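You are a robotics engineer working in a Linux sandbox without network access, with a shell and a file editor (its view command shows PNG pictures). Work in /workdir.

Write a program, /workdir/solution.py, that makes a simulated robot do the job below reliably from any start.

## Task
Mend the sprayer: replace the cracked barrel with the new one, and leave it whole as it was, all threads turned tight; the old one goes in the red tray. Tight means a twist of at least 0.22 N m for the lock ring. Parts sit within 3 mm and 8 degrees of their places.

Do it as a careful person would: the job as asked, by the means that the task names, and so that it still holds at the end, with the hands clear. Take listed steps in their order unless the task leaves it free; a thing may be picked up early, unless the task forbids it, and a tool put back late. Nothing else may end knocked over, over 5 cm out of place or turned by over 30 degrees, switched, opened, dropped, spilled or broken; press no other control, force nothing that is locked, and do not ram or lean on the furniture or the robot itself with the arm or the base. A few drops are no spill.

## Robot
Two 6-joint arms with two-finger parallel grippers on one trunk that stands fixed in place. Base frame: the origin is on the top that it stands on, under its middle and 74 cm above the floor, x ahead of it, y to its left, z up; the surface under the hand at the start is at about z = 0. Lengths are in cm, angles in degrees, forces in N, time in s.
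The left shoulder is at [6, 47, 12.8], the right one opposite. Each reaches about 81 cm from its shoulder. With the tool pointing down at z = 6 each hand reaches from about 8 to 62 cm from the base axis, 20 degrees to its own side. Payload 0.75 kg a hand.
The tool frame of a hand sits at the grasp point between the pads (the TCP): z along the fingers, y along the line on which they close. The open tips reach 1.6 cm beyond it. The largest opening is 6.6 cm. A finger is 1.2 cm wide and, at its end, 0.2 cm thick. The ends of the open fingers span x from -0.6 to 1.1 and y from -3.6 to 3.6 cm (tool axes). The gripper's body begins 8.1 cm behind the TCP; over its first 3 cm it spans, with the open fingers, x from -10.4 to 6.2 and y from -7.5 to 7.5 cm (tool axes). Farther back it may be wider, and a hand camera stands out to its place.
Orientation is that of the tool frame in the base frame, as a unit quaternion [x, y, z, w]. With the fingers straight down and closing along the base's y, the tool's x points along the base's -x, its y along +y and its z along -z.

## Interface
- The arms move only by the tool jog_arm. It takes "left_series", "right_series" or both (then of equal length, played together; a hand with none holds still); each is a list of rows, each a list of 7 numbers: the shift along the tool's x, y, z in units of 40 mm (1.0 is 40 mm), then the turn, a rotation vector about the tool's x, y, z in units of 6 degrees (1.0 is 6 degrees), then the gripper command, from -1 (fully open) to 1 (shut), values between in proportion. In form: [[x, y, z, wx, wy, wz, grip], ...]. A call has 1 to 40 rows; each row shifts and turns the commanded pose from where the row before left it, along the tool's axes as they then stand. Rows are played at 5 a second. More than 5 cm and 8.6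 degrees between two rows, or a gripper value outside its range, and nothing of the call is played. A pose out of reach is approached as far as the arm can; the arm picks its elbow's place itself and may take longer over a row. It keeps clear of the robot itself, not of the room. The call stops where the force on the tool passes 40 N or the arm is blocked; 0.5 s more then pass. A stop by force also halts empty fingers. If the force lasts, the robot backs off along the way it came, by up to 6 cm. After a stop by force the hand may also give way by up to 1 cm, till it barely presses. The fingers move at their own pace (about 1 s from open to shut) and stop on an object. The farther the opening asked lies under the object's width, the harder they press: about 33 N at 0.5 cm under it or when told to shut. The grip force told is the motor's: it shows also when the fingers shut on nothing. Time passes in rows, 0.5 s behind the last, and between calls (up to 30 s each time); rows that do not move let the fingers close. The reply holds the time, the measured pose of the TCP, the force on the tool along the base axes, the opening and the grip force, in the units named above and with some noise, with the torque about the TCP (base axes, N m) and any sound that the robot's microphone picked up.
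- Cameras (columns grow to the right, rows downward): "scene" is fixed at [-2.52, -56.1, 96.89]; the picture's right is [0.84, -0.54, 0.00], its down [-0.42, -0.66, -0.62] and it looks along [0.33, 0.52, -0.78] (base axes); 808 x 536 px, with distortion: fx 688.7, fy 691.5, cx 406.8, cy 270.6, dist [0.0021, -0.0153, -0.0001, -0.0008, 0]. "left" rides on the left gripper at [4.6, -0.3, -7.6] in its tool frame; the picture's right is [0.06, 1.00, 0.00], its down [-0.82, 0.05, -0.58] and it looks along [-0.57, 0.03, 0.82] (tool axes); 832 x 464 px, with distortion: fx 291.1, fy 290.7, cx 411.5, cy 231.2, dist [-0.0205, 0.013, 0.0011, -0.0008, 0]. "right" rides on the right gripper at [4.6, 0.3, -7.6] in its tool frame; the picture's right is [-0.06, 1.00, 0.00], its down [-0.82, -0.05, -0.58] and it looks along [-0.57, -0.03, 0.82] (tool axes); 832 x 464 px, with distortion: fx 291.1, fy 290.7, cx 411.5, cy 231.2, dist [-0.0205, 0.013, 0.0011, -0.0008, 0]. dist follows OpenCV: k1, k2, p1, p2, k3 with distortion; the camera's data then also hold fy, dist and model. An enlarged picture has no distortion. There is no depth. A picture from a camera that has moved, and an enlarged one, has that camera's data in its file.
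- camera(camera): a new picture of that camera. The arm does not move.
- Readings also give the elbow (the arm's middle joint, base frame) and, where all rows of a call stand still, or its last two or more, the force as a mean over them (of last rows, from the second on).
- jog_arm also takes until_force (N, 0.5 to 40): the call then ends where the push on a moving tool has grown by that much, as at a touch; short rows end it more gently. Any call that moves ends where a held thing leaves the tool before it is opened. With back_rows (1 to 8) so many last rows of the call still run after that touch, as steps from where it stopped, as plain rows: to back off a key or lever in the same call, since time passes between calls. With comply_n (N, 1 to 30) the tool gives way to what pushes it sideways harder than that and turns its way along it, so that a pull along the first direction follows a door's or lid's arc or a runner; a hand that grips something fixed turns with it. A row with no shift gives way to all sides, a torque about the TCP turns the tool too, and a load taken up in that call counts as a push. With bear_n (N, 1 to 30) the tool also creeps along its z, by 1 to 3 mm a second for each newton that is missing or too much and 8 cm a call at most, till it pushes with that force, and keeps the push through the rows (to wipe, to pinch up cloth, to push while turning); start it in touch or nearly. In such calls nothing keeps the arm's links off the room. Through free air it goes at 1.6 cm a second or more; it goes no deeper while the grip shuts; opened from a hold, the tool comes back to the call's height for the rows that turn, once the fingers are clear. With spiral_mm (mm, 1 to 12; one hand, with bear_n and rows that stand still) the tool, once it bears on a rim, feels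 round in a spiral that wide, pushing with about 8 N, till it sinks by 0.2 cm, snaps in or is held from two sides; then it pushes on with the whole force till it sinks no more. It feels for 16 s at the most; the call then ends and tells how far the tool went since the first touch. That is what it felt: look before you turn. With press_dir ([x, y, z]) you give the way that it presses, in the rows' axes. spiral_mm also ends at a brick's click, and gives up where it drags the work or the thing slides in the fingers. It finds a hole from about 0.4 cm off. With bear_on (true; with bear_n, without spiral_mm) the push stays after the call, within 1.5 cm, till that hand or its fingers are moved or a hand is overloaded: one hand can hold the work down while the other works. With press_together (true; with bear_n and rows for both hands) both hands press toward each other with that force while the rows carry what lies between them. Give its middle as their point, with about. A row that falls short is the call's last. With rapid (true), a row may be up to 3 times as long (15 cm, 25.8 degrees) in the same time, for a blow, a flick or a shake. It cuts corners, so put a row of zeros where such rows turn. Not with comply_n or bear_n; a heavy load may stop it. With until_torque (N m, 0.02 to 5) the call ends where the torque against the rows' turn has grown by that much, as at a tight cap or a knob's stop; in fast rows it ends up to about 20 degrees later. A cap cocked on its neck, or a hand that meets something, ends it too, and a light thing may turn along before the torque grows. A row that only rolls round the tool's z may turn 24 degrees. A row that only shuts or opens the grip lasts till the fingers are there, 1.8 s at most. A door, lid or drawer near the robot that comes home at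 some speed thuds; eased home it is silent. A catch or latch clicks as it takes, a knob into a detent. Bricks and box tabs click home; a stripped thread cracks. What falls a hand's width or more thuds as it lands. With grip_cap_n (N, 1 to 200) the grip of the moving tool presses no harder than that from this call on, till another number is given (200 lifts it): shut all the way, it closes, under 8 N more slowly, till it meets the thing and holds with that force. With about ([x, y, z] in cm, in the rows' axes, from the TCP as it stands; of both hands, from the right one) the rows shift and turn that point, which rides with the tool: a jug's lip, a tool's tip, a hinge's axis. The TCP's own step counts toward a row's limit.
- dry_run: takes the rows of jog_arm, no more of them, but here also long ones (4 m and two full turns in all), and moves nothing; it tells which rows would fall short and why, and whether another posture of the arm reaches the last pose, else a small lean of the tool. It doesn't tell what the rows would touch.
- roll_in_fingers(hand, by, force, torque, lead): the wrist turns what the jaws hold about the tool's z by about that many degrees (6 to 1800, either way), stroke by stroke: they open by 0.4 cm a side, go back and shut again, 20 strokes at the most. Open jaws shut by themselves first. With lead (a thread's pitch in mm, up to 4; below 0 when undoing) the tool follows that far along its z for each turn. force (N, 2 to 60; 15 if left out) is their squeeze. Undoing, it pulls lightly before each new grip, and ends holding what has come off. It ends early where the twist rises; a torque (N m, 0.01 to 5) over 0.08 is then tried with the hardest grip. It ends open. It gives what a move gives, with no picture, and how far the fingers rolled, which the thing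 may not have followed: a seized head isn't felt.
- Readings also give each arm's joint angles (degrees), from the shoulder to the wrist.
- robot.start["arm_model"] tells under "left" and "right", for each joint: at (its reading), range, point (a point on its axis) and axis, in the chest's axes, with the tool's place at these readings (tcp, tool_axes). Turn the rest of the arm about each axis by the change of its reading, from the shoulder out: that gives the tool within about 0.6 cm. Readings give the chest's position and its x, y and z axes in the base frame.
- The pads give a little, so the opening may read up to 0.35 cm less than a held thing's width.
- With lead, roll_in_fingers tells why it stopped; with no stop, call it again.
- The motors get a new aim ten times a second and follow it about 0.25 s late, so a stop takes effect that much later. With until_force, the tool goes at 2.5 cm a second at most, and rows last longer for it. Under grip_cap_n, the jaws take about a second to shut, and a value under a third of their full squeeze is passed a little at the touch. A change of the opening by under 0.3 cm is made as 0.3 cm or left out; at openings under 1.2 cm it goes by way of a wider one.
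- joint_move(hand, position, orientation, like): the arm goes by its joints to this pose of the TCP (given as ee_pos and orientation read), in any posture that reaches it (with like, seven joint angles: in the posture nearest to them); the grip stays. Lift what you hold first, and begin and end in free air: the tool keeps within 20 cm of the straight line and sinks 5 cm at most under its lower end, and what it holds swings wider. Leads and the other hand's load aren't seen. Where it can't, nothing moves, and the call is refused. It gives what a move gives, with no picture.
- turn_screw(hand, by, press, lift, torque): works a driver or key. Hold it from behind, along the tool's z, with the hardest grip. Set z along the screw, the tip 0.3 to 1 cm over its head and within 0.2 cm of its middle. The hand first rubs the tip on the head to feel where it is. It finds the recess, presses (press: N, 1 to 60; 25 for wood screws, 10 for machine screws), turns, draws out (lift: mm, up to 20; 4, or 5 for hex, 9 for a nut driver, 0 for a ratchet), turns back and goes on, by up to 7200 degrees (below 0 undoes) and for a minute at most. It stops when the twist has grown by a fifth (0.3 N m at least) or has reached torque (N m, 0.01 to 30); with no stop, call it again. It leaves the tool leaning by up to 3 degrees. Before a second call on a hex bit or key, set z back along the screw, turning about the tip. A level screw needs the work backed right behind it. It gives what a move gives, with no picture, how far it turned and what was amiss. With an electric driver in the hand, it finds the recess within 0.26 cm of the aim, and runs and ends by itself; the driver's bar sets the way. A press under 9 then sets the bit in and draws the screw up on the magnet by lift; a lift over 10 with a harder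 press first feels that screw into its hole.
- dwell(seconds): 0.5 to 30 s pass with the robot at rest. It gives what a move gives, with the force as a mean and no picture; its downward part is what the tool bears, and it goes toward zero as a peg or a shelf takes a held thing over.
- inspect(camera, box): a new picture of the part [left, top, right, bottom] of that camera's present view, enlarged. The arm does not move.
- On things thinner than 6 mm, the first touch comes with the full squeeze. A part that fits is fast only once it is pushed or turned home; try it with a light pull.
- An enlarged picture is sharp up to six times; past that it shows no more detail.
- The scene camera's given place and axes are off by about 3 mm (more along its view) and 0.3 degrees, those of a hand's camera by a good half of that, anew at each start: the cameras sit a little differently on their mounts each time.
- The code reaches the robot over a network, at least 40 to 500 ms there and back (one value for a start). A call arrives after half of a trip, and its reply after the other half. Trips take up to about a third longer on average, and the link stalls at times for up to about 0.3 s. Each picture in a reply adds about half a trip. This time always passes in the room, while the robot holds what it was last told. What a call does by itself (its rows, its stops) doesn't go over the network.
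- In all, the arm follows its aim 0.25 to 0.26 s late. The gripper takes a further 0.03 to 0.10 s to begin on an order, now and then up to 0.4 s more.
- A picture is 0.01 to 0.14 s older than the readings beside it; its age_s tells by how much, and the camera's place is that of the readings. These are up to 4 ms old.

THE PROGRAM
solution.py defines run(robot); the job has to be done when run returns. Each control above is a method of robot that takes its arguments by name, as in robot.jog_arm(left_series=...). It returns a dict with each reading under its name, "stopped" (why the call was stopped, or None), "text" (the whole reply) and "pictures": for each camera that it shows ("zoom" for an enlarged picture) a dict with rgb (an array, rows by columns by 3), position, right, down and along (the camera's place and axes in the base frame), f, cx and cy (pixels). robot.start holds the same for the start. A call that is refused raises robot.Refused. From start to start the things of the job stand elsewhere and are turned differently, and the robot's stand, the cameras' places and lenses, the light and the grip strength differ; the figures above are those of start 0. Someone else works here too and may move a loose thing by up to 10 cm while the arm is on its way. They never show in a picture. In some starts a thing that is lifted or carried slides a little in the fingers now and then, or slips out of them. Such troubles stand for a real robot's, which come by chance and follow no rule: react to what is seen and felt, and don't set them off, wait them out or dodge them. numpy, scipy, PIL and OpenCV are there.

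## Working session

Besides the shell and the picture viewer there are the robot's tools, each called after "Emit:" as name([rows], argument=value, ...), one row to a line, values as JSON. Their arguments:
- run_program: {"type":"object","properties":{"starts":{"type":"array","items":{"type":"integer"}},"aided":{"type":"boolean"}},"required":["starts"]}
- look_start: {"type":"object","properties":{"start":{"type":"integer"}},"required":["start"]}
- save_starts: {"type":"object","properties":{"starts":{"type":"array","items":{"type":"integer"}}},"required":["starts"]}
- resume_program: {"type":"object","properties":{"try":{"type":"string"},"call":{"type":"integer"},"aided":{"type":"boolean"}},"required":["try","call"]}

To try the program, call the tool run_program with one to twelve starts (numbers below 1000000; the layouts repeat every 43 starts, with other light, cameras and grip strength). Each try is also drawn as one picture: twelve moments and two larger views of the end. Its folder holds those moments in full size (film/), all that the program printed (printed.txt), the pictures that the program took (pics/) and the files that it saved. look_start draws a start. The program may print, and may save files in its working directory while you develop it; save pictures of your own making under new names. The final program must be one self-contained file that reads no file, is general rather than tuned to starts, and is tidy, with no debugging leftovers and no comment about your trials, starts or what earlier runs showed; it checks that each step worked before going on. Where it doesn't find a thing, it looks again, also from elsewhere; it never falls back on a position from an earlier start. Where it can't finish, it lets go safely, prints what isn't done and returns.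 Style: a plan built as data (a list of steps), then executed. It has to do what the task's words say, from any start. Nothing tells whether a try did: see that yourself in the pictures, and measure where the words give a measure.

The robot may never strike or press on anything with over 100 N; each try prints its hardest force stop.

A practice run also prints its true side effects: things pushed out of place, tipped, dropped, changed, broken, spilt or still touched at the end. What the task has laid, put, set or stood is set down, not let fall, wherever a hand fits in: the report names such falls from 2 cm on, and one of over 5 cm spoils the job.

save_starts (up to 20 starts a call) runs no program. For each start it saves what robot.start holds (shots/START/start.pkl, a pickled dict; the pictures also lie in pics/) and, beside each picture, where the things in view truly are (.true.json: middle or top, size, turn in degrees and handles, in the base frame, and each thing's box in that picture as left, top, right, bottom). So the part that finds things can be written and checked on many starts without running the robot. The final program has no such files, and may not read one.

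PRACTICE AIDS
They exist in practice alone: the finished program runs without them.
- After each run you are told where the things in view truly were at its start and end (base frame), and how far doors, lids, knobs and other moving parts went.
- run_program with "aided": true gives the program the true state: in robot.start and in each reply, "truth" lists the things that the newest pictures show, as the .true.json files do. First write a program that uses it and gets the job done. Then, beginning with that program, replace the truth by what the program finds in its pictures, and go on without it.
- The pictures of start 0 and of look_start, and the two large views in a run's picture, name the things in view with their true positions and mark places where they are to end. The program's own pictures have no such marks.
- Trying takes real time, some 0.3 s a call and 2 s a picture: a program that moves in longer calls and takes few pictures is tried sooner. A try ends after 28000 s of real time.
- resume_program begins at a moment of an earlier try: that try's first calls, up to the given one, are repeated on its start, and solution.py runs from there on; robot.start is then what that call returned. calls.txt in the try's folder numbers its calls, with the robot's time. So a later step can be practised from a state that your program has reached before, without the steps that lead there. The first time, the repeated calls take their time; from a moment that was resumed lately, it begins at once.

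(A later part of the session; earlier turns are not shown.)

```bash
cd /workdir; cat src/g_arm.py src/h_rig.py
```

```text
# ---------------------------------------------------------------- moving an arm

JOINT_DOUBT = vec(0.6, 0.6, 0.8, 1.5, 1.5, 3.5)  # how far a joint may be off its reading
JOINT_PLAY = vec(0.12, 0.48, 0.4, 0.1, 0.16, 0.12)  # how far it trails its command
FAST, BRISK, SLOW, CREEP = 4.0, 2.5, 1.2, 0.4  # cm a row


class Trouble(Exception):
    """Something didn't go as meant."""


class Arm:
    """One arm. Its joints are truly off their readings by `errors`, which it learns from what its
    camera sees; all poses given to it and by it are true ones. `slack` is where each joint stands
    in its play, and `hold` the pose of `load` in the tool's axes."""

    def __init__(self, robot, side, readings):
        self.robot, self.side, self.readings = robot, side, readings
        self.shoulder = SHOULDERS[side]
        self.errors, self.doubt = np.zeros(6), np.diag(JOINT_DOUBT ** 2)
        self.slack = np.zeros(6)
        self.opening = OPEN
        self.load, self.hold = None, None
        self.mount_error = None
        self.camera_view(robot.start["pictures"][side])

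    def read(self, name):
        return self.readings[f"{self.side}_{name}"]

    @property
    def posture(self):
        return np.delete(self.read("joint angles"), 2) * MIRRORS[self.side] + self.errors

    @property
    def pose_as_read(self):
        return Pose(self.read("ee_pos"), Rotation.from_quat(self.read("orientation")).as_matrix())

    @property
    def pose(self):
        error = tool_at(self.side, self.posture - self.errors).inverse() @ tool_at(self.side, self.posture)
        return self.pose_as_read @ error

    @property
    def load_pose(self):
        return self.pose @ self.hold

    @property
    def holds_part(self):
        return isinstance(self.load, Part) and self.read("grip_width") > 0.5

    @property
    def twist(self):
        """The torque that the hand feels against a positive roll."""
        return -float(np.dot(self.read("moment"), self.pose.axis))

    def reach_to(self, points):
        return np.linalg.norm((points - self.shoulder)[..., :2], axis=-1)

    def balls(self, postures, opening=None):
        load = []
        if isinstance(self.load, Part):
            load = np.c_[self.hold(self.load.balls[:, :3]), self.load.balls[:, 3]]
        opening = self.read("grip_width") if opening is None else opening
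        return arm_balls(self.side, postures, opening, load)

    def camera_view(self, picture):
        """A picture of this hand's camera, taken just now, with the camera in its true place."""
        view = View(picture, self.pose_as_read.inverse())
        if self.mount_error is None and self.load is None:
            self.mount_error = mount_error(view, self.read("grip_width"))
        view.pose = self.pose @ view.pose.shifted(0 if self.mount_error is None else self.mount_error)
        return view

    def learn(self, seen, true, doubts):
        """Correct the joint errors by a pose that was seen and is known within `doubts`.
        Returns the change that this makes to everything that the hand's camera saw."""
        def offset(a, b):
            return np.r_[b.p - a.p, turn_of(b.R @ a.R.T)]

        before, posture = self.pose, self.posture
        relative = tool_at(self.side, posture).inverse() @ seen
        slope = np.array([offset(seen, tool_at(self.side, posture + e) @ relative) for e in np.eye(6)]).T
        doubt = self.doubt + np.diag((0.15 * JOINT_DOUBT) ** 2)
        gain = doubt @ slope.T @ np.linalg.inv(slope @ doubt @ slope.T + np.diag(np.square(doubts)))
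        self.errors = self.errors + gain @ offset(seen, true)
        self.doubt = doubt - gain @ slope @ doubt
        return self.pose @ before.inverse()

    def jog(self, steps, **options):
        """Play steps (shift and turn, in the tool's axes). Returns whether a torque stop that was asked for came."""
        grip = 1 - 2 * self.opening / OPEN
        rows = [[*map(float, np.divide(step, (4, 4, 4, 6, 6, 6))), grip] for step in steps]
        for first in range(0, len(rows), 40):
            before = self.posture
            try:
                reply = self.robot.jog_arm(**{f"{self.side}_series": rows[first:first + 40]}, **options)
            except self.robot.Refused as refusal:
                raise Trouble(f"a move of the {self.side} arm was refused: {refusal}")
            self.readings.update(reply)
            moved, stopped = self.posture - before, reply["stopped"]
            self.slack = np.where(np.abs(moved) > 0.15, np.sign(moved) * JOINT_PLAY, self.slack)
            if stopped and "until_torque" in options and "torque" in stopped:
                return True
            if stopped:
                raise Trouble(f"the {self.side} arm was stopped: {stopped}")
            if "out of reach" in reply["text"]:
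                break
        return False

    def glide(self, path, pace):
        """Go through a row of poses, the first being where the hand is, easing in and out."""
        efforts = np.cumsum([0] + [max(shift / pace, angle / 7.5, 1e-4) for shift, angle in map(Pose.gap, path, path[1:])])
        count = int(efforts[-1] + 2.6) if efforts[-1] > 0.5 else 1
        speeds = np.minimum(1, 0.4 * np.minimum(np.arange(count) + 1, count - np.arange(count)))
        marks = np.interp(efforts[-1] * np.cumsum(speeds) / speeds.sum(), efforts, np.arange(len(path)))
        poses = path[:1] + [path[int(mark)].toward(path[int(np.ceil(mark))], mark % 1) for mark in marks]
        steps = [a.inverse() @ b for a, b in zip(poses, poses[1:])]
        self.jog([np.r_[step.p, turn_of(step.R)] for step in steps])

    def pass_through(self, postures, pace):
        self.glide([tool_at(self.side, posture - self.errors) for posture in postures], pace)

    def follow(self, corners, pace):
        """Go by straight lines between postures."""
        self.pass_through(along_corners(corners), pace)
        self.slack = np.sign(corners[-1] - corners[-2]) * JOINT_PLAY

    def move(self, goal, pace=SLOW):
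        """Go straight to a pose nearby. Joints that turn back first take up their play."""
        start, end = (posture_for(self.side, pose) for pose in (self.pose, goal))
        if start is None or end is None:
            return self.glide([self.pose, goal], pace)
        change = end - start
        take_up = (np.abs(change) > 0.3 * JOINT_PLAY) * (np.sign(change) * JOINT_PLAY - self.slack)
        self.slack = (self.slack + change + take_up).clip(-JOINT_PLAY, JOINT_PLAY)
        self.pass_through([start, start + take_up, end + take_up], pace)

    def settle(self, goal, within):
        """Go to a pose, and go on correcting till the soft joints have got the load's foot, or the fingers, there."""
        tip = self.hold.p if self.holds_part else np.zeros(3)
        for _ in range(4):
            if length((goal(tip) - self.pose(tip)) * (1, 1, 0.6)) < within and self.pose.gap(goal)[1] < 0.4 + 4 * within:
                return
            self.move(goal)

    def roll(self, angle, rate=20.0, **options):
        count = max(1, int(np.ceil(abs(angle) / rate)))
        return self.jog([(0, 0, 0, 0, 0, angle / count)] * count, **options)

    def bear(self, force, seconds, way):
        """Creep one way for so long, pushing no harder than `force`. Returns how far the hand went."""
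        start = self.pose
        self.jog([np.zeros(6)] * int(5 * seconds), bear_n=force, press_dir=(way @ start.R).tolist())
        return float((self.pose.p - start.p) @ way)

    def sink(self, depth, force, way=-UP):
        """Go down till something bears the hand, by about `depth` at the most."""
        self.move(self.pose.shifted(0.35 * way))
        while depth > 0:
            seconds = np.clip(1.0 + depth / (0.4 * force), 1.2, 4.0)
            gone = self.bear(force, seconds, way)
            depth -= gone
            if gone < 0.08 * force * seconds:
                return

    def open(self, opening=OPEN):
        self.opening = opening
        self.jog([np.zeros(6)])

    def shut(self, force):
        self.opening = 0.0
        self.jog([np.zeros(6)] * 2, grip_cap_n=force)

    def grips(self, width):
        return abs(self.read("grip_width") - width) < 0.3


# ---------------------------------------------------------------- getting about and finding things

ROOMY = 3.0
SEARCH_SPOTS = [vec(x, y, 0) for x, y in ((28, 0), (28, -22), (28, 24), (12, -14), (12, 18), (44, -10), (44, 16),
                                          (28, 44), (28, -38), (20, 66))]


def as_it_rests(thing, pose):
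    """A fitted pose, made plumb if the thing stands and level about its axis if it lies."""
    middle = pose(thing.middle)
    if 30 < pose.tilt < 150:
        R = spin(bearing(pose.axis)) @ turn([0, pose.tilt, 0])
    else:
        R = swing(pose.axis, UP * np.sign(pose.axis[2])) @ pose.R
    return Pose(middle - R @ thing.middle, R)


class Rig:
    """Both arms, the cameras and the bench. An arm that holds nothing waits at home while the other moves."""

    def __init__(self, robot):
        self.robot, self.bench = robot, Bench()
        readings = dict(robot.start)
        self.left, self.right = self.arms = [Arm(robot, side, readings) for side in ("left", "right")]

    @property
    def sprayer(self):
        return self.bench.places[SPRAYER]

    def other(self, arm):
        return self.right if arm is self.left else self.left

    def gaps(self, arm, postures, but=(), opening=None):
        """For each posture and ball of the arm: the gap to what is known by shape, and to the rest."""
        balls = arm.balls(postures, opening)[:, :-4]
        centres, radii = balls[..., :3], balls[..., 3]
        known, other = self.bench.distances(centres, but), self.other(arm)
        if other not in but:
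            theirs = other.balls(other.posture)[0]
            to_other = (cdist(centres.reshape(-1, 3), theirs[:, :3]) - theirs[:, 3]).min(axis=1)
            known = np.minimum(known, to_other.reshape(radii.shape))
        return known - radii, self.bench.room_at(centres) - radii

    def rate(self, arm, choices, but=(), opening=None):
        """How good each choice (a row of poses) is: about the room it leaves, in cm; -inf if it won't do.
        The fingers and their load may come close to the table and into what is only charted."""
        rows = [postures_for(arm.side, poses) for poses in choices]
        able = [k for k, postures in enumerate(rows) if postures is not None]
        ratings = np.full(len(choices), -np.inf)
        if able:
            but = [*but] + [self.other(arm)] * (self.other(arm).load is None)
            known, rest = self.gaps(arm, np.vstack([rows[k] for k in able]), but, opening)
            tips = known.shape[1] - len(PALM_BALLS) - 10
            room = np.minimum(np.minimum(known, rest)[:, tips:].min(axis=1), known[:, :tips].min(axis=1) + 1)
            room = np.where(room > 0.3, room.clip(0, ROOMY) + 0.3 * rest[:, :10].min(axis=1).clip(-2, 1), -np.inf)
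            ratings[able] = room.reshape(len(able), -1).min(axis=1) - [strain(rows[k]) for k in able]
        return ratings

    def shortfall(self, arm, leg, ends):
        """By how much a leg of a route comes too near something. Near the route's ends it may be as tight as they are."""
        postures = np.vstack([ends, along_corners(leg)])
        tcp = links(arm.side, postures)[3]
        slack = 0.2 * cdist(tcp[:2], tcp)[..., None]
        return max(((gap[:2, None] + slack).min(axis=0).clip(None, ROOMY) - gap).max() for gap in self.gaps(arm, postures))

    def route(self, arm, *ends):
        """The corners of a short way between two postures that keeps clear of things, or None."""
        over = [lifted(arm.side, end, *how) for end in ends for how in itertools.product((14, 21, 28, 35), (0, 10, 20))]
        aloft = [np.r_[swung, -25, 90, wrist] for swung in (ends[0][0], ends[1][0], 0)
                 for wrist in (ends[0][3:], ends[1][3:], (0, 90, 0))]
        corners = np.vstack([ends, np.unique(np.round(over + aloft, 1), axis=0)])
        costs, tried = cdist(corners / JOINT_STEPS, corners / JOINT_STEPS) + 4, set()
        while True:
            total, onward = dijkstra(costs, indices=1, return_predecessors=True)
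            if np.isinf(total[0]):
                return None
            way = [0]
            while way[-1] != 1:
                way.append(onward[way[-1]])
            untried = {tuple(sorted(leg)) for leg in zip(way, way[1:])} - tried
            if not untried:
                return corners[way]
            for a, b in untried:
                shortfall = self.shortfall(arm, corners[[a, b]], ends)
                costs[[a, b], [b, a]] += 30 * max(shortfall - 0.4, 0) if shortfall < ROOMY - 0.8 else np.inf
            tried |= untried

    def cross(self, arm, goal):
        """Go to a pose through free air."""
        end = posture_for(arm.side, goal)
        corners = None if end is None else self.route(arm, arm.posture, end)
        if corners is None:
            raise Trouble(f"the {arm.side} arm finds no clear way to {goal.p.round(1)}")
        arm.follow(corners, BRISK if arm.load else FAST)
        if np.greater(arm.pose.gap(goal), (4, 12)).any():
            raise Trouble(f"the {arm.side} arm didn't get to {goal.p.round(1)}")

    def go_home(self, arm):
        home = Pose(arm.shoulder * (1, 1, 0) + (23, 0, 33), pointing(0))
        if max(arm.pose.gap(home)) > 6:
            self.cross(arm, home)

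    def travel(self, arm, goal):
        if self.other(arm).load is None:
            self.go_home(self.other(arm))
        self.cross(arm, goal)

    def go_to_look(self, arm, thing, point, aside=0):
        """Bring the hand's camera to where it sees a point, from `aside` of the shoulder's bearing."""
        choices, drawbacks = [], []
        for swung, back, above in itertools.product((0, -25, 25, -50, 50), (12, 18, 24, 32), (0, 5, 10)):
            heading = bearing(point - arm.shoulder) + aside + swung
            height = max(21, thing.height + 3) + above
            pose = Pose(point * (1, 1, 0) + spin(heading) @ (-back, 0, height), pointing(heading))
            eye = pose(CAMERA_PLACE)
            hidden = cast(self.bench.placed(thing) + [(TRUNK, Pose())], eye, unit(point - eye)[None])[0][0]
            choices.append([pose])
            drawbacks.append(abs(swung) / 50 + back / 12 + above / 10 + 3 * (hidden < length(point - eye)))
        ratings = self.rate(arm, choices) - drawbacks
        if np.isfinite(ratings.max()):
            self.travel(arm, choices[ratings.argmax()][0])
        return np.isfinite(ratings.max())

    def view(self, arm=None):
        """A new picture from a hand's camera, or from the scene camera."""
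        name = arm.side if arm else "scene"
        picture = self.robot.camera(camera=name)["pictures"][name]
        view = arm.camera_view(picture) if arm else View(picture)
        for each in self.arms:
            balls = arm_balls(each.side, each.posture, each.read("grip_width"))[0] + (0, 0, 0, 0.6)
            view.block_by_balls(balls[-14:] if each is arm else balls)
        for hull, side in itertools.product(FINGER_HULLS if arm else (), (-1, 1)):
            view.block_by_hull(arm.pose((hull + (0, arm.read("grip_width") / 2 + 0.1, 0)) * (1, side, 1)))
        return view

    def locate(self, view, thing, radius):
        """Fit a thing within `radius` of where it was; if it isn't there, anywhere in the view."""
        pose, fits = self.bench.places.get(thing), []
        others = self.bench.placed(thing) + [(arm.load.shape, arm.load_pose) for arm in self.arms if arm.holds_part]
        for swivel in (0, 8, -8) if pose else ():
            fits.append(fit_outline(view, self.bench.shape(thing), pose.turned(swivel), pose(thing.middle),
                                    (radius, 0.3 + 0.1 * radius, 0.7 + 0.5 * radius, 6), radius, others))
            if fits[-1].quality > 0.8 or isinstance(thing, Part):
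                break
        if not fits or best(fits)[0].merit < 0.6:
            fits.append(self.bench.hunt(view, thing))
        return best(fits)[0]

    def sight(self, arm, thing, radius):
        """Look at a thing with a hand's camera and note its place. The sprayer, while it stands free,
        also shows the arm how it is off. Returns the view, or None if the thing isn't seen."""
        view, before = self.view(arm), self.bench.places.get(thing)
        fit = self.locate(view, thing, radius)
        if not fit:
            return None
        if thing is not SPRAYER:
            self.bench.note(thing, as_it_rests(thing, fit.pose))
        elif self.right.load is SPRAYER and self.right.grips(HANDLE_WIDTH):
            self.bench.note(thing, fit.pose)
        else:
            stayed = before and not arm.errors.any() and (np.less(before.gap(fit.pose), (4.5, 12))).all()
            true, level = (before, 1.0) if stayed else (fit.pose, 20.0)
            middle = Pose(thing.middle)
            change = arm.learn(fit.pose @ middle, standing(*true(thing.middle)[:2], true.yaw) @ middle,
                               (level, level, 0.25, 0.7, 0.7, 1.2 * level))
            view.pose = change @ view.pose
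            self.bench.note(thing, as_it_rests(thing, change @ fit.pose))
        return view

    def overlook(self, *things):
        """Chart the table from the scene camera, after noting where it shows these things."""
        view = self.view()
        for thing in things:
            fit = self.locate(view, thing, 3.0)
            if fit:
                self.bench.places[thing] = as_it_rests(thing, fit.pose)
        self.bench.chart(view, "scene")

    def find(self, thing, arms=None):
        """Get a close look at a thing: where it is thought to be, then from elsewhere, then all over."""
        arms = arms or [arm for arm in self.arms if arm.load is None]
        if thing not in self.bench.places:
            self.overlook(thing)
        hint = self.bench.places.get(thing)
        looks = [(hint(thing.middle), aside) for aside in (0, 50, -50) if hint]
        for point, aside in looks + [(spot, 0) for spot in SEARCH_SPOTS]:
            arm = min(arms, key=lambda arm: arm.reach_to(point) - 10 * (arm is self.left))
            if self.go_to_look(arm, thing, point, aside):
                view = self.sight(arm, thing, 4.0)
                if view:
                    return self.bench.chart(view, "hand")
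        if isinstance(thing, Part):
            self.bench.places.pop(thing, None)
        raise Trouble(f"the {thing.name} is nowhere to be seen")
```

```bash
cd /workdir; cat src/i_handling.py src/j_sprayer.py
```

```text
# ---------------------------------------------------------------- picking up and setting down

HANDY = 2.5  # the most awkwardness of a spot where a part is left to wait
HANDLE_OPENING = 5.0


def comings(tool):
    """The poses that the hand passes as it comes to a part on the table and leaves."""
    return [tool.backed(7), tool, tool.raised(6)]


def opening_for(part):
    return min(OPEN, part.width + 3.0)


def best_way(ways):
    return max(ways, key=lambda way: way[0], default=(-np.inf, None))


class Handling(Rig):
    """Carrying the round parts, with the fingers always closing along the part's own y."""

    work_place = None

    def grasps(self, arm, part, leans):
        """The best way to take a part from the table at each lean: (rating, the part's pose, grasp)."""
        ways = []
        for lean, roll in itertools.product(leans, (0, 180)):
            grasp = part.grasp(lean, roll)
            angles = [angle for angle in range(-180, 180, 15) if lean or not roll]
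            places = [self.bench.places[part].turned(angle) for angle in angles]
            able = [k for k, place in enumerate(places) if abs(place.R[2, 1]) < 0.1 and (place @ grasp).axis[2] < -0.2]
            ratings = self.rate(arm, [comings(places[k] @ grasp) for k in able], [part], opening_for(part))
            ratings += [0.6 * (angles[k] == 0) - lean / 100 for k in able]
            if able and np.isfinite(ratings.max()):
                ways.append((ratings.max(), places[able[ratings.argmax()]], grasp))
        return sorted(ways, key=lambda way: -way[0])

    def awkwardness(self, part, spots):
        """How ill some spots on the table suit a part that is to wait for the left hand."""
        reach = self.left.reach_to(spots)
        work, sprayer = (np.linalg.norm((spots - pose.p)[:, :2], axis=1) for pose in (self.work_place, self.sprayer))
        crowd = np.minimum(self.bench.distances(spots + 9 * UP, [part]), self.bench.distances(spots, [part]) + 3)
        return (0.03 * work + 0.25 * (reach - 46).clip(0) + 0.25 * (25 - reach).clip(0)
                + 0.25 * (18 - np.minimum(work, sprayer)).clip(0) + 0.25 * (11 - crowd).clip(0)
                + 0.08 * (10 - spots[:, 0]).clip(0))

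    def ways_down(self, arm, part, hold, places, costs, into=None):
        """The best of some poses to set a part down in: (rating, pose)."""
        tools = [place @ hold.inverse() for place in places]
        ratings = self.rate(arm, [comings(tool) for tool in tools], [part, into], opening_for(part)) - costs
        return ratings.max(), places[ratings.argmax()]

    def parking(self, arm, part, hold, haste=0.0):
        """Where on the bare table an arm can best leave a part: (rating, pose). It is left upright,
        or on its side if the fingers came from its foot. `haste` is the cost of each centimetre of the way."""
        spots = GRID[::2, ::2].reshape(-1, 3)
        bare = self.bench.bare_within[cells(spots)]
        able = (bare > part.radius + 1) & (self.bench.distances(spots, [part]) > part.radius + 3)
        able &= arm.reach_to(spots) < 57 + 20 * length(hold.axis[:2])
        spots = spots[able]
        awkwardness = self.awkwardness(part, spots)
        costs = awkwardness + (awkwardness > 0.9 * HANDY) + 0.3 * (part.radius + 4 - bare[able]).clip(0)
        costs += haste * np.linalg.norm((spots - arm.pose.p)[:, :2], axis=1)
        tilt = 0 if hold.axis[2] < 0 else 90 * np.sign(hold.R[2, 0])
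        order = np.argsort(costs)
        for first in range(0, min(len(order), 400), 20):
            cases = list(itertools.product(order[first:first + 20], range(0, 360, 30)))
            way = self.ways_down(arm, part, hold, [part.resting(*spots[k, :2], tilt, yaw) for k, yaw in cases],
                                 costs[[k for k, _ in cases]])
            if np.isfinite(way[0]):
                return way
        return -np.inf, None

    def close_on(self, arm, part, grasp):
        arm.shut(part.squeeze)
        if arm.read("grip_width") > part.width + 0.3 and grasp.axis[2] < -0.8:
            arm.open(opening_for(part))
            arm.settle(arm.pose.raised(0.35), 0.15)
            arm.shut(part.squeeze)
        if not arm.grips(part.width):
            raise Trouble(f"the fingers didn't close on the {part.name}")
        arm.hold = grasp.inverse()

    def pick_up(self, arm, part, place, grasp):
        self.bench.places[part] = place
        arm.opening = opening_for(part)
        self.travel(arm, (place @ grasp).backed(7))
        for radius, back in ((3.0, 2.5), (0.8, 0.0)):
            if not self.sight(arm, part, radius):
                self.bench.places.pop(part)
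            seen = self.bench.places.get(part)
            if not seen or length(seen.p - place.p) > 4 or angle_between(seen.axis, place.axis) > 25:
                raise Trouble(f"the {part.name} isn't where it was")
            place = self.bench.places[part] = Pose(seen.p, swing(place.axis, seen.axis) @ place.R)
            goal = (place @ grasp).backed(back)
            arm.move(goal.backed(1.0))
            arm.settle(goal, 0.2 + 0.1 * back)
        self.close_on(arm, part, grasp)
        self.bench.places.pop(part)
        arm.load = part
        arm.move(arm.pose.raised(4))

    def take_for(self, part, destination):
        """Pick a part up with the arm and the grasp that best suit `destination`, which rates
        an arm and its hold as `parking` does. Returns that arm."""
        ways = [(rating + destination(arm, part, grasp.inverse())[0] - 5 * bool(arm.load) - 3 * (grasp.axis[2] > 0),
                 (arm, place, grasp))
                for arm in self.arms for rating, place, grasp in self.grasps(arm, part, part.holds)[:5]]
        rating, way = best_way(ways)
        if not np.isfinite(rating):
            self.bench.places.pop(part)
            raise Trouble(f"the {part.name} is out of the hands' reach")
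        if way[0] is self.right:
            self.let_go_of_sprayer()
        self.pick_up(way[0], part, *way[1:])
        return way[0]

    def check_hold(self, arm, view, free=True):
        """See how the load now sits in the fingers: it may have slid between them or, if it hangs free, swung."""
        if not arm.holds_part:
            raise Trouble(f"the {arm.load.name} has slipped")
        fits, step = [], 4 + 25 / arm.load.height
        for drop, swung in itertools.product((0, 0.9), (0, step, -step, 2 * step, -2 * step) if free else (0,)):
            guess = (arm.pose @ Pose(PAD, turn([0, swung, 0])) @ Pose(-PAD) @ arm.hold).raised(-drop)
            fits.append(fit_outline(view, arm.load.shape, guess, arm.pose(PAD), (0.3, 0.35, 4 if free else 1, 0.1), 0.8,
                                    self.bench.placed()))
            if fits[0].quality > 0.85:
                break
        fit = max(fits, key=lambda fit: fit.support + 3 * (fit is fits[0]))
        if fit:
            arm.hold = arm.pose.inverse() @ fit.pose

    def set_down(self, arm, place):
        """Lower the load, from over its place, till it rests there, and leave it."""
        part = arm.load
        arm.settle((place @ arm.hold.inverse()).raised(1.3), 0.4)
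        arm.sink(3.0, 3.0)
        if not arm.holds_part or abs(arm.load_pose.p[2] - place.p[2]) > 1.2:
            raise Trouble(f"the {part.name} didn't come to rest")
        self.bench.places[part] = as_it_rests(part, arm.load_pose)
        arm.load = None
        arm.open(opening_for(part))
        arm.move(arm.pose.backed(6))
        if not self.sight(arm, part, 1.5):
            self.bench.places.pop(part)

    def park(self, arm, haste=0.0):
        place = self.parking(arm, arm.load, arm.hold, haste)[1]
        if place is None:
            raise Trouble(f"there is no room to set the {arm.load.name} down")
        self.travel(arm, (place @ arm.hold.inverse()).raised(4))
        self.check_hold(arm, self.view(arm))
        self.set_down(arm, place)

    def is_at_hand(self, part):
        place = self.bench.places[part]
        return (place.tilt < 10 and bool(self.grasps(self.left, part, [0]))
                and (self.right.load is SPRAYER or self.awkwardness(part, place.p[None])[0] < HANDY))

    def bring(self, part):
        """Get a part to stand upright where the left hand can take it from above. That may take
        the right hand first, or laying it on its side if it is upside down."""
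        for _ in range(5):
            if part not in self.bench.places:
                self.find(part)
            if self.is_at_hand(part):
                return
            self.park(self.take_for(part, self.parking))
        raise Trouble(f"the {part.name} doesn't get within the left hand's reach")

    def let_go_of_sprayer(self):
        if self.right.load is SPRAYER:
            self.right.load = None
            self.right.open(HANDLE_OPENING)
            self.right.move(self.right.pose.backed(7))


# ---------------------------------------------------------------- holding the sprayer

HANDLE_GRASPS = [Pose(HANDLE_BAR, pointing(180 + aside, pitch)).backed(0.2)
                 for aside in range(-75, 76, 15) for pitch in (15, 25, 35, 45)]
# What the right hand has to keep out of: the sprayer but for its bar, and the left hand turning over it.
ROUND_THE_HANDLE = BODY + HANDLE[:2] + lathe("black", (15, 3.5), (22.5, 7.0), (22.5, 11.0), (45, 11.0))


class Holding(Handling):
    """The right hand slides the sprayer to where the left can work on it from above, and steadies it."""

    first_place = steadying = None  # where the sprayer stood, and the right hand's pose as it steadies it

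    def survey(self):
        for arm in self.arms:
            self.go_home(arm)
        self.overlook(SPRAYER, TRAY, NEW_BARREL)
        for arm in (self.right, self.left):
            self.find(SPRAYER, [arm])
        self.find(TRAY, [self.left])
        self.find(NEW_BARREL)
        self.overlook()

    def room_for_sprayer(self, spots, but=()):
        return np.minimum(self.bench.free_within[cells(spots)] + 0.5,
                          self.bench.distances(spots + UP, [SPRAYER, *but])) - SPRAYER.radius

    def scraping(self, targets):
        """By how much the sprayer would come too near something on its straight way to each target."""
        start = self.sprayer.p * (1, 1, 0)
        way = start + np.linspace(0, 1, 16)[:, None, None] * (targets - start)
        room = self.room_for_sprayer(way, [NEW_BARREL] * (self.work_place is None))
        wanted = np.minimum(2.0, room[0] + 0.2 * np.linalg.norm(way - start, axis=2))
        return (wanted - room).max(axis=0).clip(0)

    def rate_handle_grasps(self, target, but=()):
        arm, rows = self.right, []
        for grasp in HANDLE_GRASPS:
            rows.append([(self.sprayer @ grasp).backed(7)]
                        + [self.sprayer.toward(target, share) @ grasp for share in np.linspace(0, 1, 5)])
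        ratings = self.rate(arm, rows, [SPRAYER, *but], HANDLE_OPENING)
        for k in np.flatnonzero(np.isfinite(ratings)):
            balls = arm.balls(postures_for(arm.side, rows[k])[-1], HANDLE_OPENING)[0]
            gaps = distance_to(ROUND_THE_HANDLE, target, balls[:, :3]) - balls[:, 3]
            room = min(gaps[:10].min() + 1.5, gaps[10:].min())
            ratings[k] += (min(room, ROOMY) - ROOMY if room > 1 else -np.inf) - abs(HANDLE_GRASPS[k].axis[1])
        return ratings

    def choose_work_place(self):
        """The first choice is made before the new barrel is moved out of the way, and so ignores it."""
        spots = np.vstack([self.sprayer.p * (1, 1, 0), GRID[::2, ::2].reshape(-1, 3)])
        reach = self.left.reach_to(spots)
        headroom = np.minimum(self.bench.distances(spots + 27 * UP, [SPRAYER]), self.bench.room_at(spots + 27 * UP))
        spots = spots[(reach > 28) & (reach < 45.5) & (headroom > 13)]
        costs = (0.1 * np.linalg.norm(spots - self.sprayer.p, axis=1) + 2 * self.scraping(spots)
                 + 0.4 * (self.left.reach_to(spots) - 41).clip(0))
        ways = []
        for k in np.argsort(costs)[:60]:
            if best_way(ways)[0] > ROOMY - 1 - costs[k]:
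                break
            target = standing(*spots[k, :2], self.sprayer.yaw)
            ratings = self.rate_handle_grasps(target, [NEW_BARREL] * (self.work_place is None))
            ways.append((ratings.max() - costs[k], target))
        if not np.isfinite(best_way(ways)[0]):
            raise Trouble("there is no place where both hands reach the sprayer")
        self.work_place = best_way(ways)[1]

    def grip_handle(self):
        self.right.shut(200)
        if not self.right.grips(HANDLE_WIDTH):
            raise Trouble("the fingers didn't close on the sprayer's handle")
        self.right.load, self.steadying = SPRAYER, self.right.pose

    def slide(self, target):
        arm = self.right
        start, before = arm.pose, self.sprayer
        end = start.shifted((target - before.p) * (1, 1, 0))
        legs = int(start.gap(end)[0] / 5) + 1
        for share in np.arange(1, legs + 1) / legs:
            arm.move(start.toward(end, share))
            self.bench.places[SPRAYER], self.steadying = before.shifted((arm.pose.p - start.p) * (1, 1, 0)), arm.pose
            if not arm.grips(HANDLE_WIDTH):
                raise Trouble("the sprayer's handle has slipped")

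    def sight_sprayer(self, radius):
        view = self.sight(self.left, SPRAYER, radius)
        if not view:
            raise Trouble("the left hand's camera doesn't find the sprayer")
        return view

    def stand_afresh(self):
        """Let the sprayer come to rest on its foot under the left hand's camera, and grip it as it stands."""
        self.right.open(HANDLE_OPENING)
        self.sight_sprayer(3.0)
        self.grip_handle()

    def hold_sprayer(self):
        arm = self.right
        if arm.load is SPRAYER:
            return
        self.go_home(self.left)
        self.overlook()
        self.choose_work_place()
        planned = self.sprayer
        grasp = HANDLE_GRASPS[self.rate_handle_grasps(self.work_place).argmax()]
        arm.opening = HANDLE_OPENING
        self.travel(arm, (planned @ grasp).backed(7))
        if not self.sight(arm, SPRAYER, 3.0) or np.greater(self.sprayer.gap(planned), (3.0, 15)).any():
            raise Trouble("the sprayer isn't where it was")
        self.first_place = self.first_place or self.sprayer
        arm.move((self.sprayer @ grasp).backed(2.5))
        arm.settle(self.sprayer @ grasp, 0.2)
        self.grip_handle()
        self.slide(self.work_place.p)
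        self.go_to_look(self.left, SPRAYER, self.sprayer(SPRAYER.middle))
        self.stand_afresh()
        if self.left.reach_to(self.sprayer.p) > 47:
            self.let_go_of_sprayer()
            raise Trouble("the sprayer didn't come along")

    def put_sprayer_back(self):
        """Slide it to where it stood, or as far as that way is still free."""
        if self.sprayer.gap(self.first_place)[0] > 2.5:
            self.hold_sprayer()
            self.go_home(self.left)
            self.overlook(TRAY)
            way = np.linspace(self.sprayer.p, self.first_place.p, 20) * (1, 1, 0)
            blocked = np.flatnonzero(self.bench.distances(way + UP, [SPRAYER]) < SPRAYER.radius - 1)
            self.slide(way[max(blocked[0] - 4, 0) if len(blocked) else -1])
        self.let_go_of_sprayer()
        self.find(SPRAYER, [self.right])
```

```bash
cd /workdir; cat src/k_job.py; cat dev/build.py dev/tail.py
```

```text
# ---------------------------------------------------------------- the job

WIND, STROKE = 150, 280  # how far the wrist is wound back for a stroke of the ring, and the stroke
COCKED_BEFORE = 420  # a ring that binds before it has turned so far is cocked on its thread
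TIGHT_TWIST, BINDING_TWIST = 0.33, 0.18  # N m, over the wrist's own friction
OVERHEAD = 29.0  # a height at which the fingers clear whatever may stand in the sprayer
ATTEMPTS = 5


class Job(Holding):
    """Taking the pump apart and putting it together, with the left hand from above.
    Each step begins with no part in hand, and may be begun again after a mishap."""

    wound = THREAD_TURN  # how far the lock ring is on its thread

    def seat_of(self, part):
        return part.seat + (part is RING) * THREAD_PITCH * np.clip(THREAD_TURN - self.wound, 0, THREAD_TURN) / 360

    def in_line(self, height, wind=0):
        """A part's pose on the sprayer's axis: always turned the same way to it, unless the wrist is to be wound."""
        heading = bearing(self.work_place.p - self.left.shoulder) + wind
        return (self.sprayer @ Pose(height * UP)).turned(heading - (self.sprayer if wind else self.first_place).yaw)

    def load_height(self):
        return (self.sprayer.inverse() @ self.left.load_pose).p[2]

    def come_over(self, pose):
        """Bring the left hand over the sprayer and see that it stands square on its foot."""
        self.travel(self.left, pose)
        view = self.sight_sprayer(2.0)
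        if self.sprayer.tilt > 1.5 or self.sprayer.p[2] > 0.35:
            self.stand_afresh()
            view = self.sight_sprayer(1.5)
        return view

    def grip_in_sprayer(self, part, wind=0):
        """Bring the open fingers down round a part that is in the sprayer, and shut them."""
        def goal():
            return self.in_line(self.bench.fitted[part], wind) @ grasp

        self.hold_sprayer()
        arm, top = self.left, max(height + each.height for each, height in self.bench.fitted.items())
        grasp = part.grasp().shifted(-part.grasp().p * (1, 1, 0) * (part is RING))
        over = top + 2.4 - goal().p[2]
        arm.opening = OPEN
        self.come_over(goal().raised(over + 1.5))
        arm.move(goal().raised(over))
        self.sight_sprayer(0.8)
        arm.move(goal().raised(1.0))
        arm.settle(goal(), 0.2)
        self.close_on(arm, part, grasp)

    def leave_in_sprayer(self, part, height):
        self.left.load, self.bench.fitted[part] = None, height
        self.left.open()
        self.left.move(self.left.pose.raised(min(5, OVERHEAD - self.left.pose.p[2])))

    def lifts_out(self, part, twist=0):
        """Lift the gripped part a little, and all the way if it comes by itself. If not, let it down again."""
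        arm, start = self.left, self.left.pose
        arm.load = part
        height = self.bench.fitted.pop(part, None) or self.load_height()
        arm.move(start.raised(1.8).turned(twist), CREEP)
        self.check_hold(arm, self.sight_sprayer(1.5), free=False)
        if self.load_height() < height + 0.6:
            arm.move(Pose(start.p, arm.pose.R), CREEP)
            self.leave_in_sprayer(part, height)
            return False
        arm.move(arm.pose.shifted((part.mouth + 2.5 - self.load_height()) * self.sprayer.axis))
        return True

    def spot_in_sprayer(self, view, part):
        """Note at what height a view shows a part in the sprayer: in its seat, caught above it, or not there."""
        self.bench.fitted.pop(part, None)
        fits, seat = [], self.seat_of(part)
        for height in np.arange(seat, part.mouth + 0.5, 0.8):
            guess = self.sprayer @ Pose(height * UP)
            fit = fit_outline(view, part.shape, guess, guess(part.middle), (0.2, 0.3, 3, 0.1), 0.6, self.bench.placed())
            middle = self.sprayer.inverse()(fit.pose(part.middle)) - part.middle
            if fit.quality > 0.7 and length(middle[:2]) < 0.8:
                seated = abs(middle[2] - seat) < 0.3 + 0.035 * part.height and fit.pose.tilt < 6
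                fits.append((fit.quality + 0.1 * seated, seat if seated else middle[2]))
        if fits:
            self.bench.fitted[part] = max(fits)[1]

    def look_for(self, part):
        """Find a part that has got away: it has fallen into the sprayer, or else onto the table."""
        if part not in self.bench.fitted and part not in self.bench.places:
            self.hold_sprayer()
            self.spot_in_sprayer(self.come_over(self.in_line(part.mouth + 2) @ part.grasp()), part)
            if part not in self.bench.fitted:
                self.find(part)

    def draw_out(self, part):
        self.grip_in_sprayer(part)
        if not self.lifts_out(part):
            raise Trouble(f"the {part.name} sticks in the sprayer")

    def remove(self, part):
        self.look_for(part)
        if part in self.bench.fitted:
            self.draw_out(part)
            self.park(self.left)

    def turn_ring(self, angle, rate, **options):
        """Returns whether a stop on torque came."""
        start = self.left.posture[5]
        try:
            return self.left.roll(angle, rate, **options)
        finally:
            self.wound += self.left.posture[5] - start
            self.bench.fitted[RING] = self.seat_of(RING)

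    def wind_back(self, sense):
        self.left.roll(-sense * WIND - self.left.posture[5])

    def unscrew(self):
        self.look_for(RING)
        while RING in self.bench.fitted:
            if self.wound < -3 * STROKE:
                self.wound = 0
                raise Trouble("the lock ring doesn't come off")
            self.grip_in_sprayer(RING, -WIND)
            self.turn_ring(-30, 3.0)
            self.turn_ring(30 - STROKE, 14.0)
            if self.wound > -60:
                self.leave_in_sprayer(RING, self.seat_of(RING))
            elif self.lifts_out(RING, STROKE - 2 * WIND):
                return self.park(self.left)
            self.wind_back(-1)

    def place_in_tray(self, arm, part, hold):
        """Where in the tray an arm can best stand a part: (rating, pose)."""
        cases = list(itertools.product((0, -1.5, 1.5), (0, -3.5, 3.5), range(0, 360, 30)))
        return self.ways_down(arm, part, hold, [self.bench.places[TRAY] @ standing(*case, TRAY_FLOOR) for case in cases],
                              [0.2 * length(case[:2]) for case in cases], into=TRAY)

    def put_in_tray(self, arm):
        for _ in range(3):
            tray = self.bench.places[TRAY]
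            rating, place = self.place_in_tray(arm, arm.load, arm.hold)
            if not np.isfinite(rating):
                break
            self.travel(arm, (place @ arm.hold.inverse()).raised(6))
            view = self.sight(arm, TRAY, 3.0)
            if not view:
                self.find(TRAY, [arm])
            elif length((self.bench.places[TRAY].p - tray.p)[:2]) < 2:
                self.check_hold(arm, view)
                return self.set_down(arm, place.shifted((self.bench.places[TRAY].p - tray.p) * (1, 1, 0)))
        raise Trouble(f"the {arm.side} hand doesn't get to the tray")

    def is_in_tray(self, part):
        self.find(TRAY)
        self.find(part)
        middle = self.bench.places[TRAY].inverse()(self.bench.places[part](part.middle))
        return (np.abs(middle) < (3.8, 6.3, 6.8)).all()

    def keep_in_tray(self, part):
        for _ in range(3):
            if self.is_in_tray(part):
                return
            self.put_in_tray(self.take_for(part, self.place_in_tray))
        raise Trouble(f"the {part.name} doesn't stay in the tray")

    def discard(self, part):
        self.look_for(part)
        if part in self.bench.fitted:
            self.draw_out(part)
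            self.put_in_tray(self.left)
        self.keep_in_tray(part)

    def insert(self, part):
        """Line the load up with the sprayer's axis and lower it till it bears on its seat. Where it lands
        higher, try again a little aside and turned: the barrel's facets pass the neck only at every 30 degrees."""
        def goal(height):
            return self.in_line(height).turned(turned).shifted(aside) @ arm.hold.inverse()

        arm, seat = self.left, self.seat_of(part)
        for count in range(8):
            turned, aside = 7.5 * count + 3.75 * (count > 3), spin(137 * count) @ (0.04 * count, 0, 0)
            self.check_hold(arm, self.come_over(goal(part.mouth + 2.5)))
            arm.settle(goal(part.mouth + 1.8), 0.3)
            self.check_hold(arm, self.sight_sprayer(0.6))
            arm.settle(goal(part.mouth + 0.9), 0.13)
            arm.sink(self.load_height() - seat + 0.7, 4.0, -self.sprayer.axis)
            if self.load_height() < seat + 0.55:
                return self.leave_in_sprayer(part, seat)
            if not self.lifts_out(part):
                break
        raise Trouble(f"the {part.name} doesn't go in")

    def take_from_table(self, part):
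        self.bring(part)
        self.hold_sprayer()
        rating, *way = best_way(self.grasps(self.left, part, [0]))
        if not np.isfinite(rating):
            self.let_go_of_sprayer()
            raise Trouble(f"the right hand is in the way of the {part.name}")
        self.pick_up(self.left, part, *way)

    def install(self, part):
        self.look_for(part)
        if part not in self.bench.fitted:
            self.take_from_table(part)
        elif self.bench.fitted[part] != self.seat_of(part):
            self.draw_out(part)
        else:
            return
        self.insert(part)
        self.spot_in_sprayer(self.sight_sprayer(0.8), part)
        if self.bench.fitted.get(part) != self.seat_of(part):
            raise Trouble(f"the {part.name} isn't in its seat")

    def resists(self, twist):
        """Turn the ring on by single degrees to see whether its twist rises so far."""
        for _ in range(35):
            self.turn_ring(1.0, 1.0)
            if self.left.twist > twist:
                return True
        return False

    def tightening_stroke(self, frictions):
        """Turn the ring on, pressing it onto its thread at first, later slowly. Returns whether it has come to a stop."""
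        arm = self.left
        while arm.posture[5] < STROKE - WIND - 10:
            early, left = self.wound < COCKED_BEFORE, STROKE - WIND - arm.posture[5]
            if early:
                stopped = self.turn_ring(min(left, 70), 10.0, until_torque=0.14, bear_n=3.0)
            else:
                stopped = self.turn_ring(min(left, 45), 3.0, until_torque=0.12)
            friction = np.median(frictions) if frictions else 0.1
            if not stopped and arm.twist < friction + 0.15:
                frictions.append(arm.twist)
            elif self.resists(friction + (BINDING_TWIST if early else TIGHT_TWIST)):
                return True
        return False

    def tighten(self):
        self.install(RING)
        self.wound, frictions = max(self.wound, 0), []
        while self.wound < THREAD_TURN + 2 * STROKE:
            self.grip_in_sprayer(RING, WIND)
            stopped = self.tightening_stroke(frictions)
            self.leave_in_sprayer(RING, self.seat_of(RING))
            if stopped and self.wound > COCKED_BEFORE:
                return
            if stopped:
                break
            self.wind_back(1)
        self.wound = min(self.wound, THREAD_TURN)
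        self.unscrew()
        raise Trouble("the lock ring didn't run true on its thread")

    def stand_clear(self):
        for arm in self.arms:
            self.go_home(arm)

    def recover(self):
        """After a mishap: the sprayer is let down, a part that is still in hand is set down, and empty fingers draw back."""
        if self.right.load is SPRAYER and self.right.pose.gap(self.steadying)[0] > 2:
            self.right.move(self.steadying)
        for arm in self.arms:
            over_sprayer = arm is self.left and self.work_place and length((arm.pose.p - self.sprayer.p)[:2]) < 5
            if arm.holds_part:
                lift = (arm.load.mouth if over_sprayer else 0) + 3 - arm.load_pose.p[2]
                arm.move(arm.pose.raised(max(lift, 0)))
                self.overlook()
                self.park(arm, haste=0.1)
            elif arm.load is not SPRAYER or not arm.grips(HANDLE_WIDTH):
                arm.load = None
                arm.open()
                if over_sprayer or arm.pose.p[2] < 21:
                    arm.move(arm.pose.backed(OVERHEAD - arm.pose.p[2] if over_sprayer else 5))
        if self.right.load is not SPRAYER:
            self.find(SPRAYER)

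    def give_up(self):
        for step in (self.recover, self.let_go_of_sprayer, self.stand_clear):
            try:
                step()
            except Trouble as trouble:
                print("while letting go:", trouble)


PLAN = [
    ("look over the table", Job.survey),
    ("choose a place to work", Job.choose_work_place),
    ("bring the new barrel within reach", Job.bring, NEW_BARREL),
    ("slide the sprayer there and steady it", Job.hold_sprayer),
    ("take off the dosing cup", Job.remove, CUP),
    ("take out the plunger", Job.remove, PLUNGER),
    ("unscrew the lock ring", Job.unscrew),
    ("put the cracked barrel in the red tray", Job.discard, OLD_BARREL),
    ("put in the new barrel", Job.install, NEW_BARREL),
    ("put on the lock ring", Job.install, RING),
    ("turn the lock ring tight", Job.tighten),
    ("put in the plunger", Job.install, PLUNGER),
    ("put on the dosing cup", Job.install, CUP),
    ("slide the sprayer back", Job.put_sprayer_back),
    ("see that the cracked barrel is still in the tray", Job.keep_in_tray, OLD_BARREL),
    ("take the hands clear", Job.stand_clear),
]


def carry_out(job, steps):
    for index, (name, action, *arguments) in enumerate(steps):
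        for attempt in range(ATTEMPTS):
            try:
                if attempt:
                    job.recover()
                action(job, *arguments)
                break
            except Trouble as trouble:
                print(f"{name}: {trouble}")
        else:
            job.give_up()
            print("not done:", "; ".join(step[0] for step in steps[index:]))
            return
        print("done:", name)


def run(robot):
    carry_out(Job(robot), PLAN)
"""build.py final | build.py [resume=RUN,STEP] [upto=N] [exp=FILE]"""
import sys,glob,pickle
src=''.join(open(f).read() for f in sorted(glob.glob('/workdir/src/*.py')))
o=dict(a.split('=') for a in sys.argv[1:] if '=' in a)
if 'final' not in sys.argv:
    res=None
    if 'resume' in o:
        r,k=o['resume'].split(','); r=r.split('.'); res=(glob.glob('/workdir/runs/%03d_start%s'%(int(r[0]),r[1] if r[1:] else '*'))[0],int(k))
    src+=f"\nRESUME={res}\nUPTO={o.get('upto')}\n"+open('/workdir/dev/tail.py').read()+(open(o['exp']).read() if 'exp' in o else '')
    if res:
        d=res[0]; print('resume',d.split('/')[-1],'call',pickle.load(open(d+'/points.pkl','rb'))[res[1]][0])
compile(src,'solution.py','exec'); open('/workdir/solution.py','w').write(src); print(src.count('\n'),'lines')


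# ======================= development harness (never part of the final program) =======================
import io as _io, pickle as _pk, time as _tm, glob as _gl, traceback as _tb, sys as _sys
np.set_printoptions(precision=2, suppress=True, linewidth=200)
_G = globals()
_THINGS = {t.name: t for t in (SPRAYER, TRAY, OLD_BARREL, NEW_BARREL, RING, PLUNGER, CUP)}
_TN = {SPRAYER: 'hand sprayer', TRAY: 'red tray', OLD_BARREL: 'cracked barrel', NEW_BARREL: 'barrel', RING: 'lock ring', PLUNGER: 'pump plunger', CUP: 'dosing cup'}
class _S: robot = None; job = None; depth = 0; fits = []; pic = -1; truth = {}; t0 = _tm.time()
class _Rec:
    def __init__(s, robot, n0=0):
        s.r = robot; s.start = robot.start; s.Refused = robot.Refused; s.n = n0; s.log = []; s.time = robot.start.get('time', 0)
    def __getattr__(s, name):
        f = getattr(s.r, name)
        def g(**kw):
            s.n += 1
            try: r = f(**kw)
            except s.Refused as e:
                s.log.append((s.n, name, kw, str(e))); _p('REFUSED', name, e); raise
            s.time = r.get('time', s.time)
            c = {k: v for k, v in r.items() if k != 'pictures'}
            c['pictures'] = {k: {**p, 'rgb': cv2.imencode('.png', np.asarray(p['rgb']), [cv2.IMWRITE_PNG_COMPRESSION, 1])[1]} for k, p in (r.get('pictures') or {}).items()}
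            if c['pictures']:
                _S.pic = s.n; _S.truth = {t['name']: t for t in r.get('truth') or []}
            s.log.append((s.n, name, kw, c))
            extra = [l for l in r['text'].split('\n') if l and not l.startswith(('left_', 'right_', 'chest', 'time')) and 'joints allow' not in l and not l.startswith('stops so far')]
            if extra and name not in ('camera', 'inspect'): _p('  NOTE', name, extra)
            return r
        return g
_TR = []
def _p(*a): _TR.append(' '.join(map(str, ('%3d %6.1f %s' % (_S.robot.n, _S.robot.time, ' ' * _S.depth), *a))))
_print = print
def _print2(*a):
    _p('PRINT', *a)
    if not str(a[0]).startswith('done'): _print(*a)
def _f(x):
    if isinstance(x, Pose): return '<%s y%.0f t%.1f>' % (x.p, x.yaw, x.tilt)
    if isinstance(x, Thing): return x.name
    if isinstance(x, Arm): return x.side[0].upper()
    if isinstance(x, Fit): return 'q%.2f s%.2f %s' % (x.quality, x.share, _f(x.pose))
    if isinstance(x, View): return 'view'
    if isinstance(x, float): return '%.2f' % x
    if isinstance(x, (list, tuple)): return '[' + ' '.join(map(_f, x)) + ']'
    return str(x)
def _trace(cls, name, after=None, enter=True):
    if not hasattr(cls, name): return
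    f = getattr(cls, name)
    def g(self, *a, **k):
        if enter: _p(name, *map(_f, ((self,) if isinstance(self, Arm) else ()) + a))
        _S.depth += 1; n = _S.robot.n
        try: r = f(self, *a, **k)
        except Trouble as e:
            if not hasattr(e, 'told'): _p('TROUBLE', e); e.told = 1
            raise
        finally: _S.depth -= 1
        if after: after(self, r, _S.robot.n - n, *a, **k)
        return r
    setattr(cls, name, g)
def _state(arm): return '%s w%.2f F%s tw%.2f q6 %.1f' % (arm.pose.p, arm.read('grip_width'), np.array(arm.read('contact_force')), arm.twist, arm.posture[5])
def _tr(thing):
    t = _S.truth.get(_TN[thing])
    return 'TRUE %s y%.0f t%d' % (t['centre'], t['yaw'], t.get('tilt', 0)) if t else ''
def _mid(thing, pose): return pose(vec(.12, 0, 7.9) if thing is SPRAYER else thing.middle)
_fo = fit_outline
def fit_outline(view, shape, guess, pivot, freedom, radius, others=()):
    r = _fo(view, shape, guess, pivot, freedom, radius, others)
    if not _S.__dict__.get('hunting'): _keep(view, shape, guess, r, others, (pivot, freedom, radius))
    return r
def _keep(view, shape, guess, r, others, args):
    _S.fits.append(dict(n=_S.pic, cam=view.pose, blocked=cv2.imencode('.png', view.blocked_at.clip(0, 255).astype(np.uint8))[1], shape=shape, guess=guess, fit=r, others=others, args=args))
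_hunt = Bench.hunt
def _hunt2(self, view, thing):
    _S.hunting = True; t = _tm.time()
    try: r = _hunt(self, view, thing)
    finally: _S.hunting = False
    _p('hunt', thing.name, _f(r), '%.1fs' % (_tm.time() - t)); _keep(view, self.shape(thing), r.pose, r, self.placed(thing), None); return r
Bench.hunt = _hunt2
for _n in 'find pick_up set_down park bring slide grip_in_sprayer lifts_out insert recover look_for stand_afresh put_in_tray give_up let_go_of_sprayer'.split(): _trace(Job, _n)
_trace(Job, 'cross', lambda s, r, n, arm, goal: _p('travel', _f(arm), _f(goal), 'off', arm.pose.p - goal.p, '%.1f' % arm.pose.gap(goal)[1], 'q', arm.posture.round()), False)
_trace(Job, 'locate', lambda s, r, n, view, thing, radius: _p('locate', thing.name, 'q%.2f s%.2f' % (r.quality, r.share), _mid(thing, r.pose), 'y%.1f t%.1f' % (r.pose.yaw, r.pose.tilt), _tr(thing)), False)
def _hold(s, r, n, arm, view, **k):
    F = [f['fit'] for f in _S.fits if f['n'] == _S.pic and f['shape'] is arm.load.shape]; b = max(F, key=lambda f: f.support + 3 * (f is F[0]))
    _p('hold', 'q%.2f s%.2f /%d' % (b.quality, b.share, len(F)), 'foot', arm.hold.p, 'axis', arm.hold.axis * 57.3, 'mid', _mid(arm.load, arm.load_pose), _tr(arm.load), 'h %.2f' % (s.sprayer.inverse() @ arm.load_pose).p[2])
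_trace(Job, 'check_hold', _hold, False)
_trace(Job, 'spot_in_sprayer', lambda s, r, n, view, part: _p('spot', part.name, s.bench.fitted.get(part), ' '.join('q%.2f h%.2f t%.0f;' % (f['fit'].quality, s.sprayer.inverse()(f['fit'].pose(part.middle))[2] - part.middle[2], f['fit'].pose.tilt) for f in _S.fits if f['n'] == _S.pic and f['shape'] is part.shape), _tr(part)), False)
_trace(Job, 'is_in_tray', lambda s, r, n, part: _p('in tray', r, s.bench.places[TRAY].inverse()(s.bench.places[part](part.middle))), False)
_trace(Job, 'tightening_stroke', lambda s, r, n, fr: _p('stroke', r, 'wound %.0f' % s.wound, np.array(fr)), False)
_trace(Job, 'choose_work_place', lambda s, r, n: _p('work place', _f(s.work_place), 'back', s.bench.back), False)
_trace(Arm, 'learn', lambda s, r, n, *a: _p('errors', _f(s), s.errors), False)
_trace(Arm, 'settle', lambda s, r, n, goal, *a, **k: _p('settle', _f(s), n, 'calls off', s.pose.p - goal.p, '%.1f' % s.pose.gap(goal)[1]), False)
for _n in ('shut', 'open', 'roll', 'bear'): _trace(Arm, _n, (lambda _n: lambda s, r, n, *a, **k: _p(_n, _f(s), _f(a[:2]), _f(r), _state(s)))(_n), False)
class _P(_pk.Pickler):
    def persistent_id(s, o):
        if isinstance(o, Thing): return ('thing', o.name)
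        if isinstance(o, _Rec): return ('robot', '')
        if isinstance(o, type) and _G.get(o.__name__) is o and o.__module__ == __name__: return ('class', o.__name__)
    def reducer_override(s, o):
        if type(o).__module__ == __name__ and not isinstance(o, type) and hasattr(o, '__dict__'): return (object.__new__, (type(o),), {k: v for k, v in o.__dict__.items() if k not in ('room',)})
        return NotImplemented
class _U(_pk.Unpickler):
    def persistent_load(s, i): return _THINGS[i[1]] if i[0] == 'thing' else _S.robot if i[0] == 'robot' else _G[i[1]]
def _dumps(o): b = _io.BytesIO(); _P(b).dump(o); return b.getvalue()
def _loads(b): return _U(_io.BytesIO(b)).load()
def run(robot):
    points = {}; _G['print'] = _print2
    if RESUME:
        n, blob = _pk.load(open(RESUME[0] + '/points.pkl', 'rb'))[RESUME[1]]
        _S.robot = _Rec(robot, n); job = _loads(blob); job.bench.redraw()
    else:
        _S.robot = _Rec(robot); job = Job(_S.robot); job.left.readings.pop('pictures', 0); _p('mounts', job.left.mount_error, job.right.mount_error)
    first = RESUME[1] if RESUME else 0
    def marked(k, action):
        def g(job, *a):
            job.left.readings.pop('pictures', 0)
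            if k not in points: points[k] = (_S.robot.n, _dumps(job))
            _p('=== STEP', k, PLAN[k][0], 'real %.0f s' % (_tm.time() - _S.t0))
            return getattr(job, action.__name__)(*a) if action.__name__ != 'g' else action(job, *a)
        return g
    try:
        carry_out(job, [(st[0], marked(k, st[1]), *st[2:]) for k, st in enumerate(PLAN)][first:UPTO])
        if 'experiment' in _G: experiment(job)
    except Exception: print(_tb.format_exc())
    finally:
        _p('END real %.0f s cpu %.0f s' % (_tm.time() - _S.t0, _tm.process_time()))
        open('trace.txt', 'w').write('\n'.join(_TR) + '\n'); _pk.dump(points, open('points.pkl', 'wb')); _pk.dump(_S.robot.log, open('calls.pkl', 'wb')); open('fits.pkl', 'wb').write(_dumps(_S.fits))
```

```bash
cd /workdir/dev; python3 build.py; df -h /workdir | tail -1; du -sh /workdir/runs
```

```text
1912 lines
/dev/vda        252G  2.7G   79G   4% /
1.2G	/workdir/runs
```

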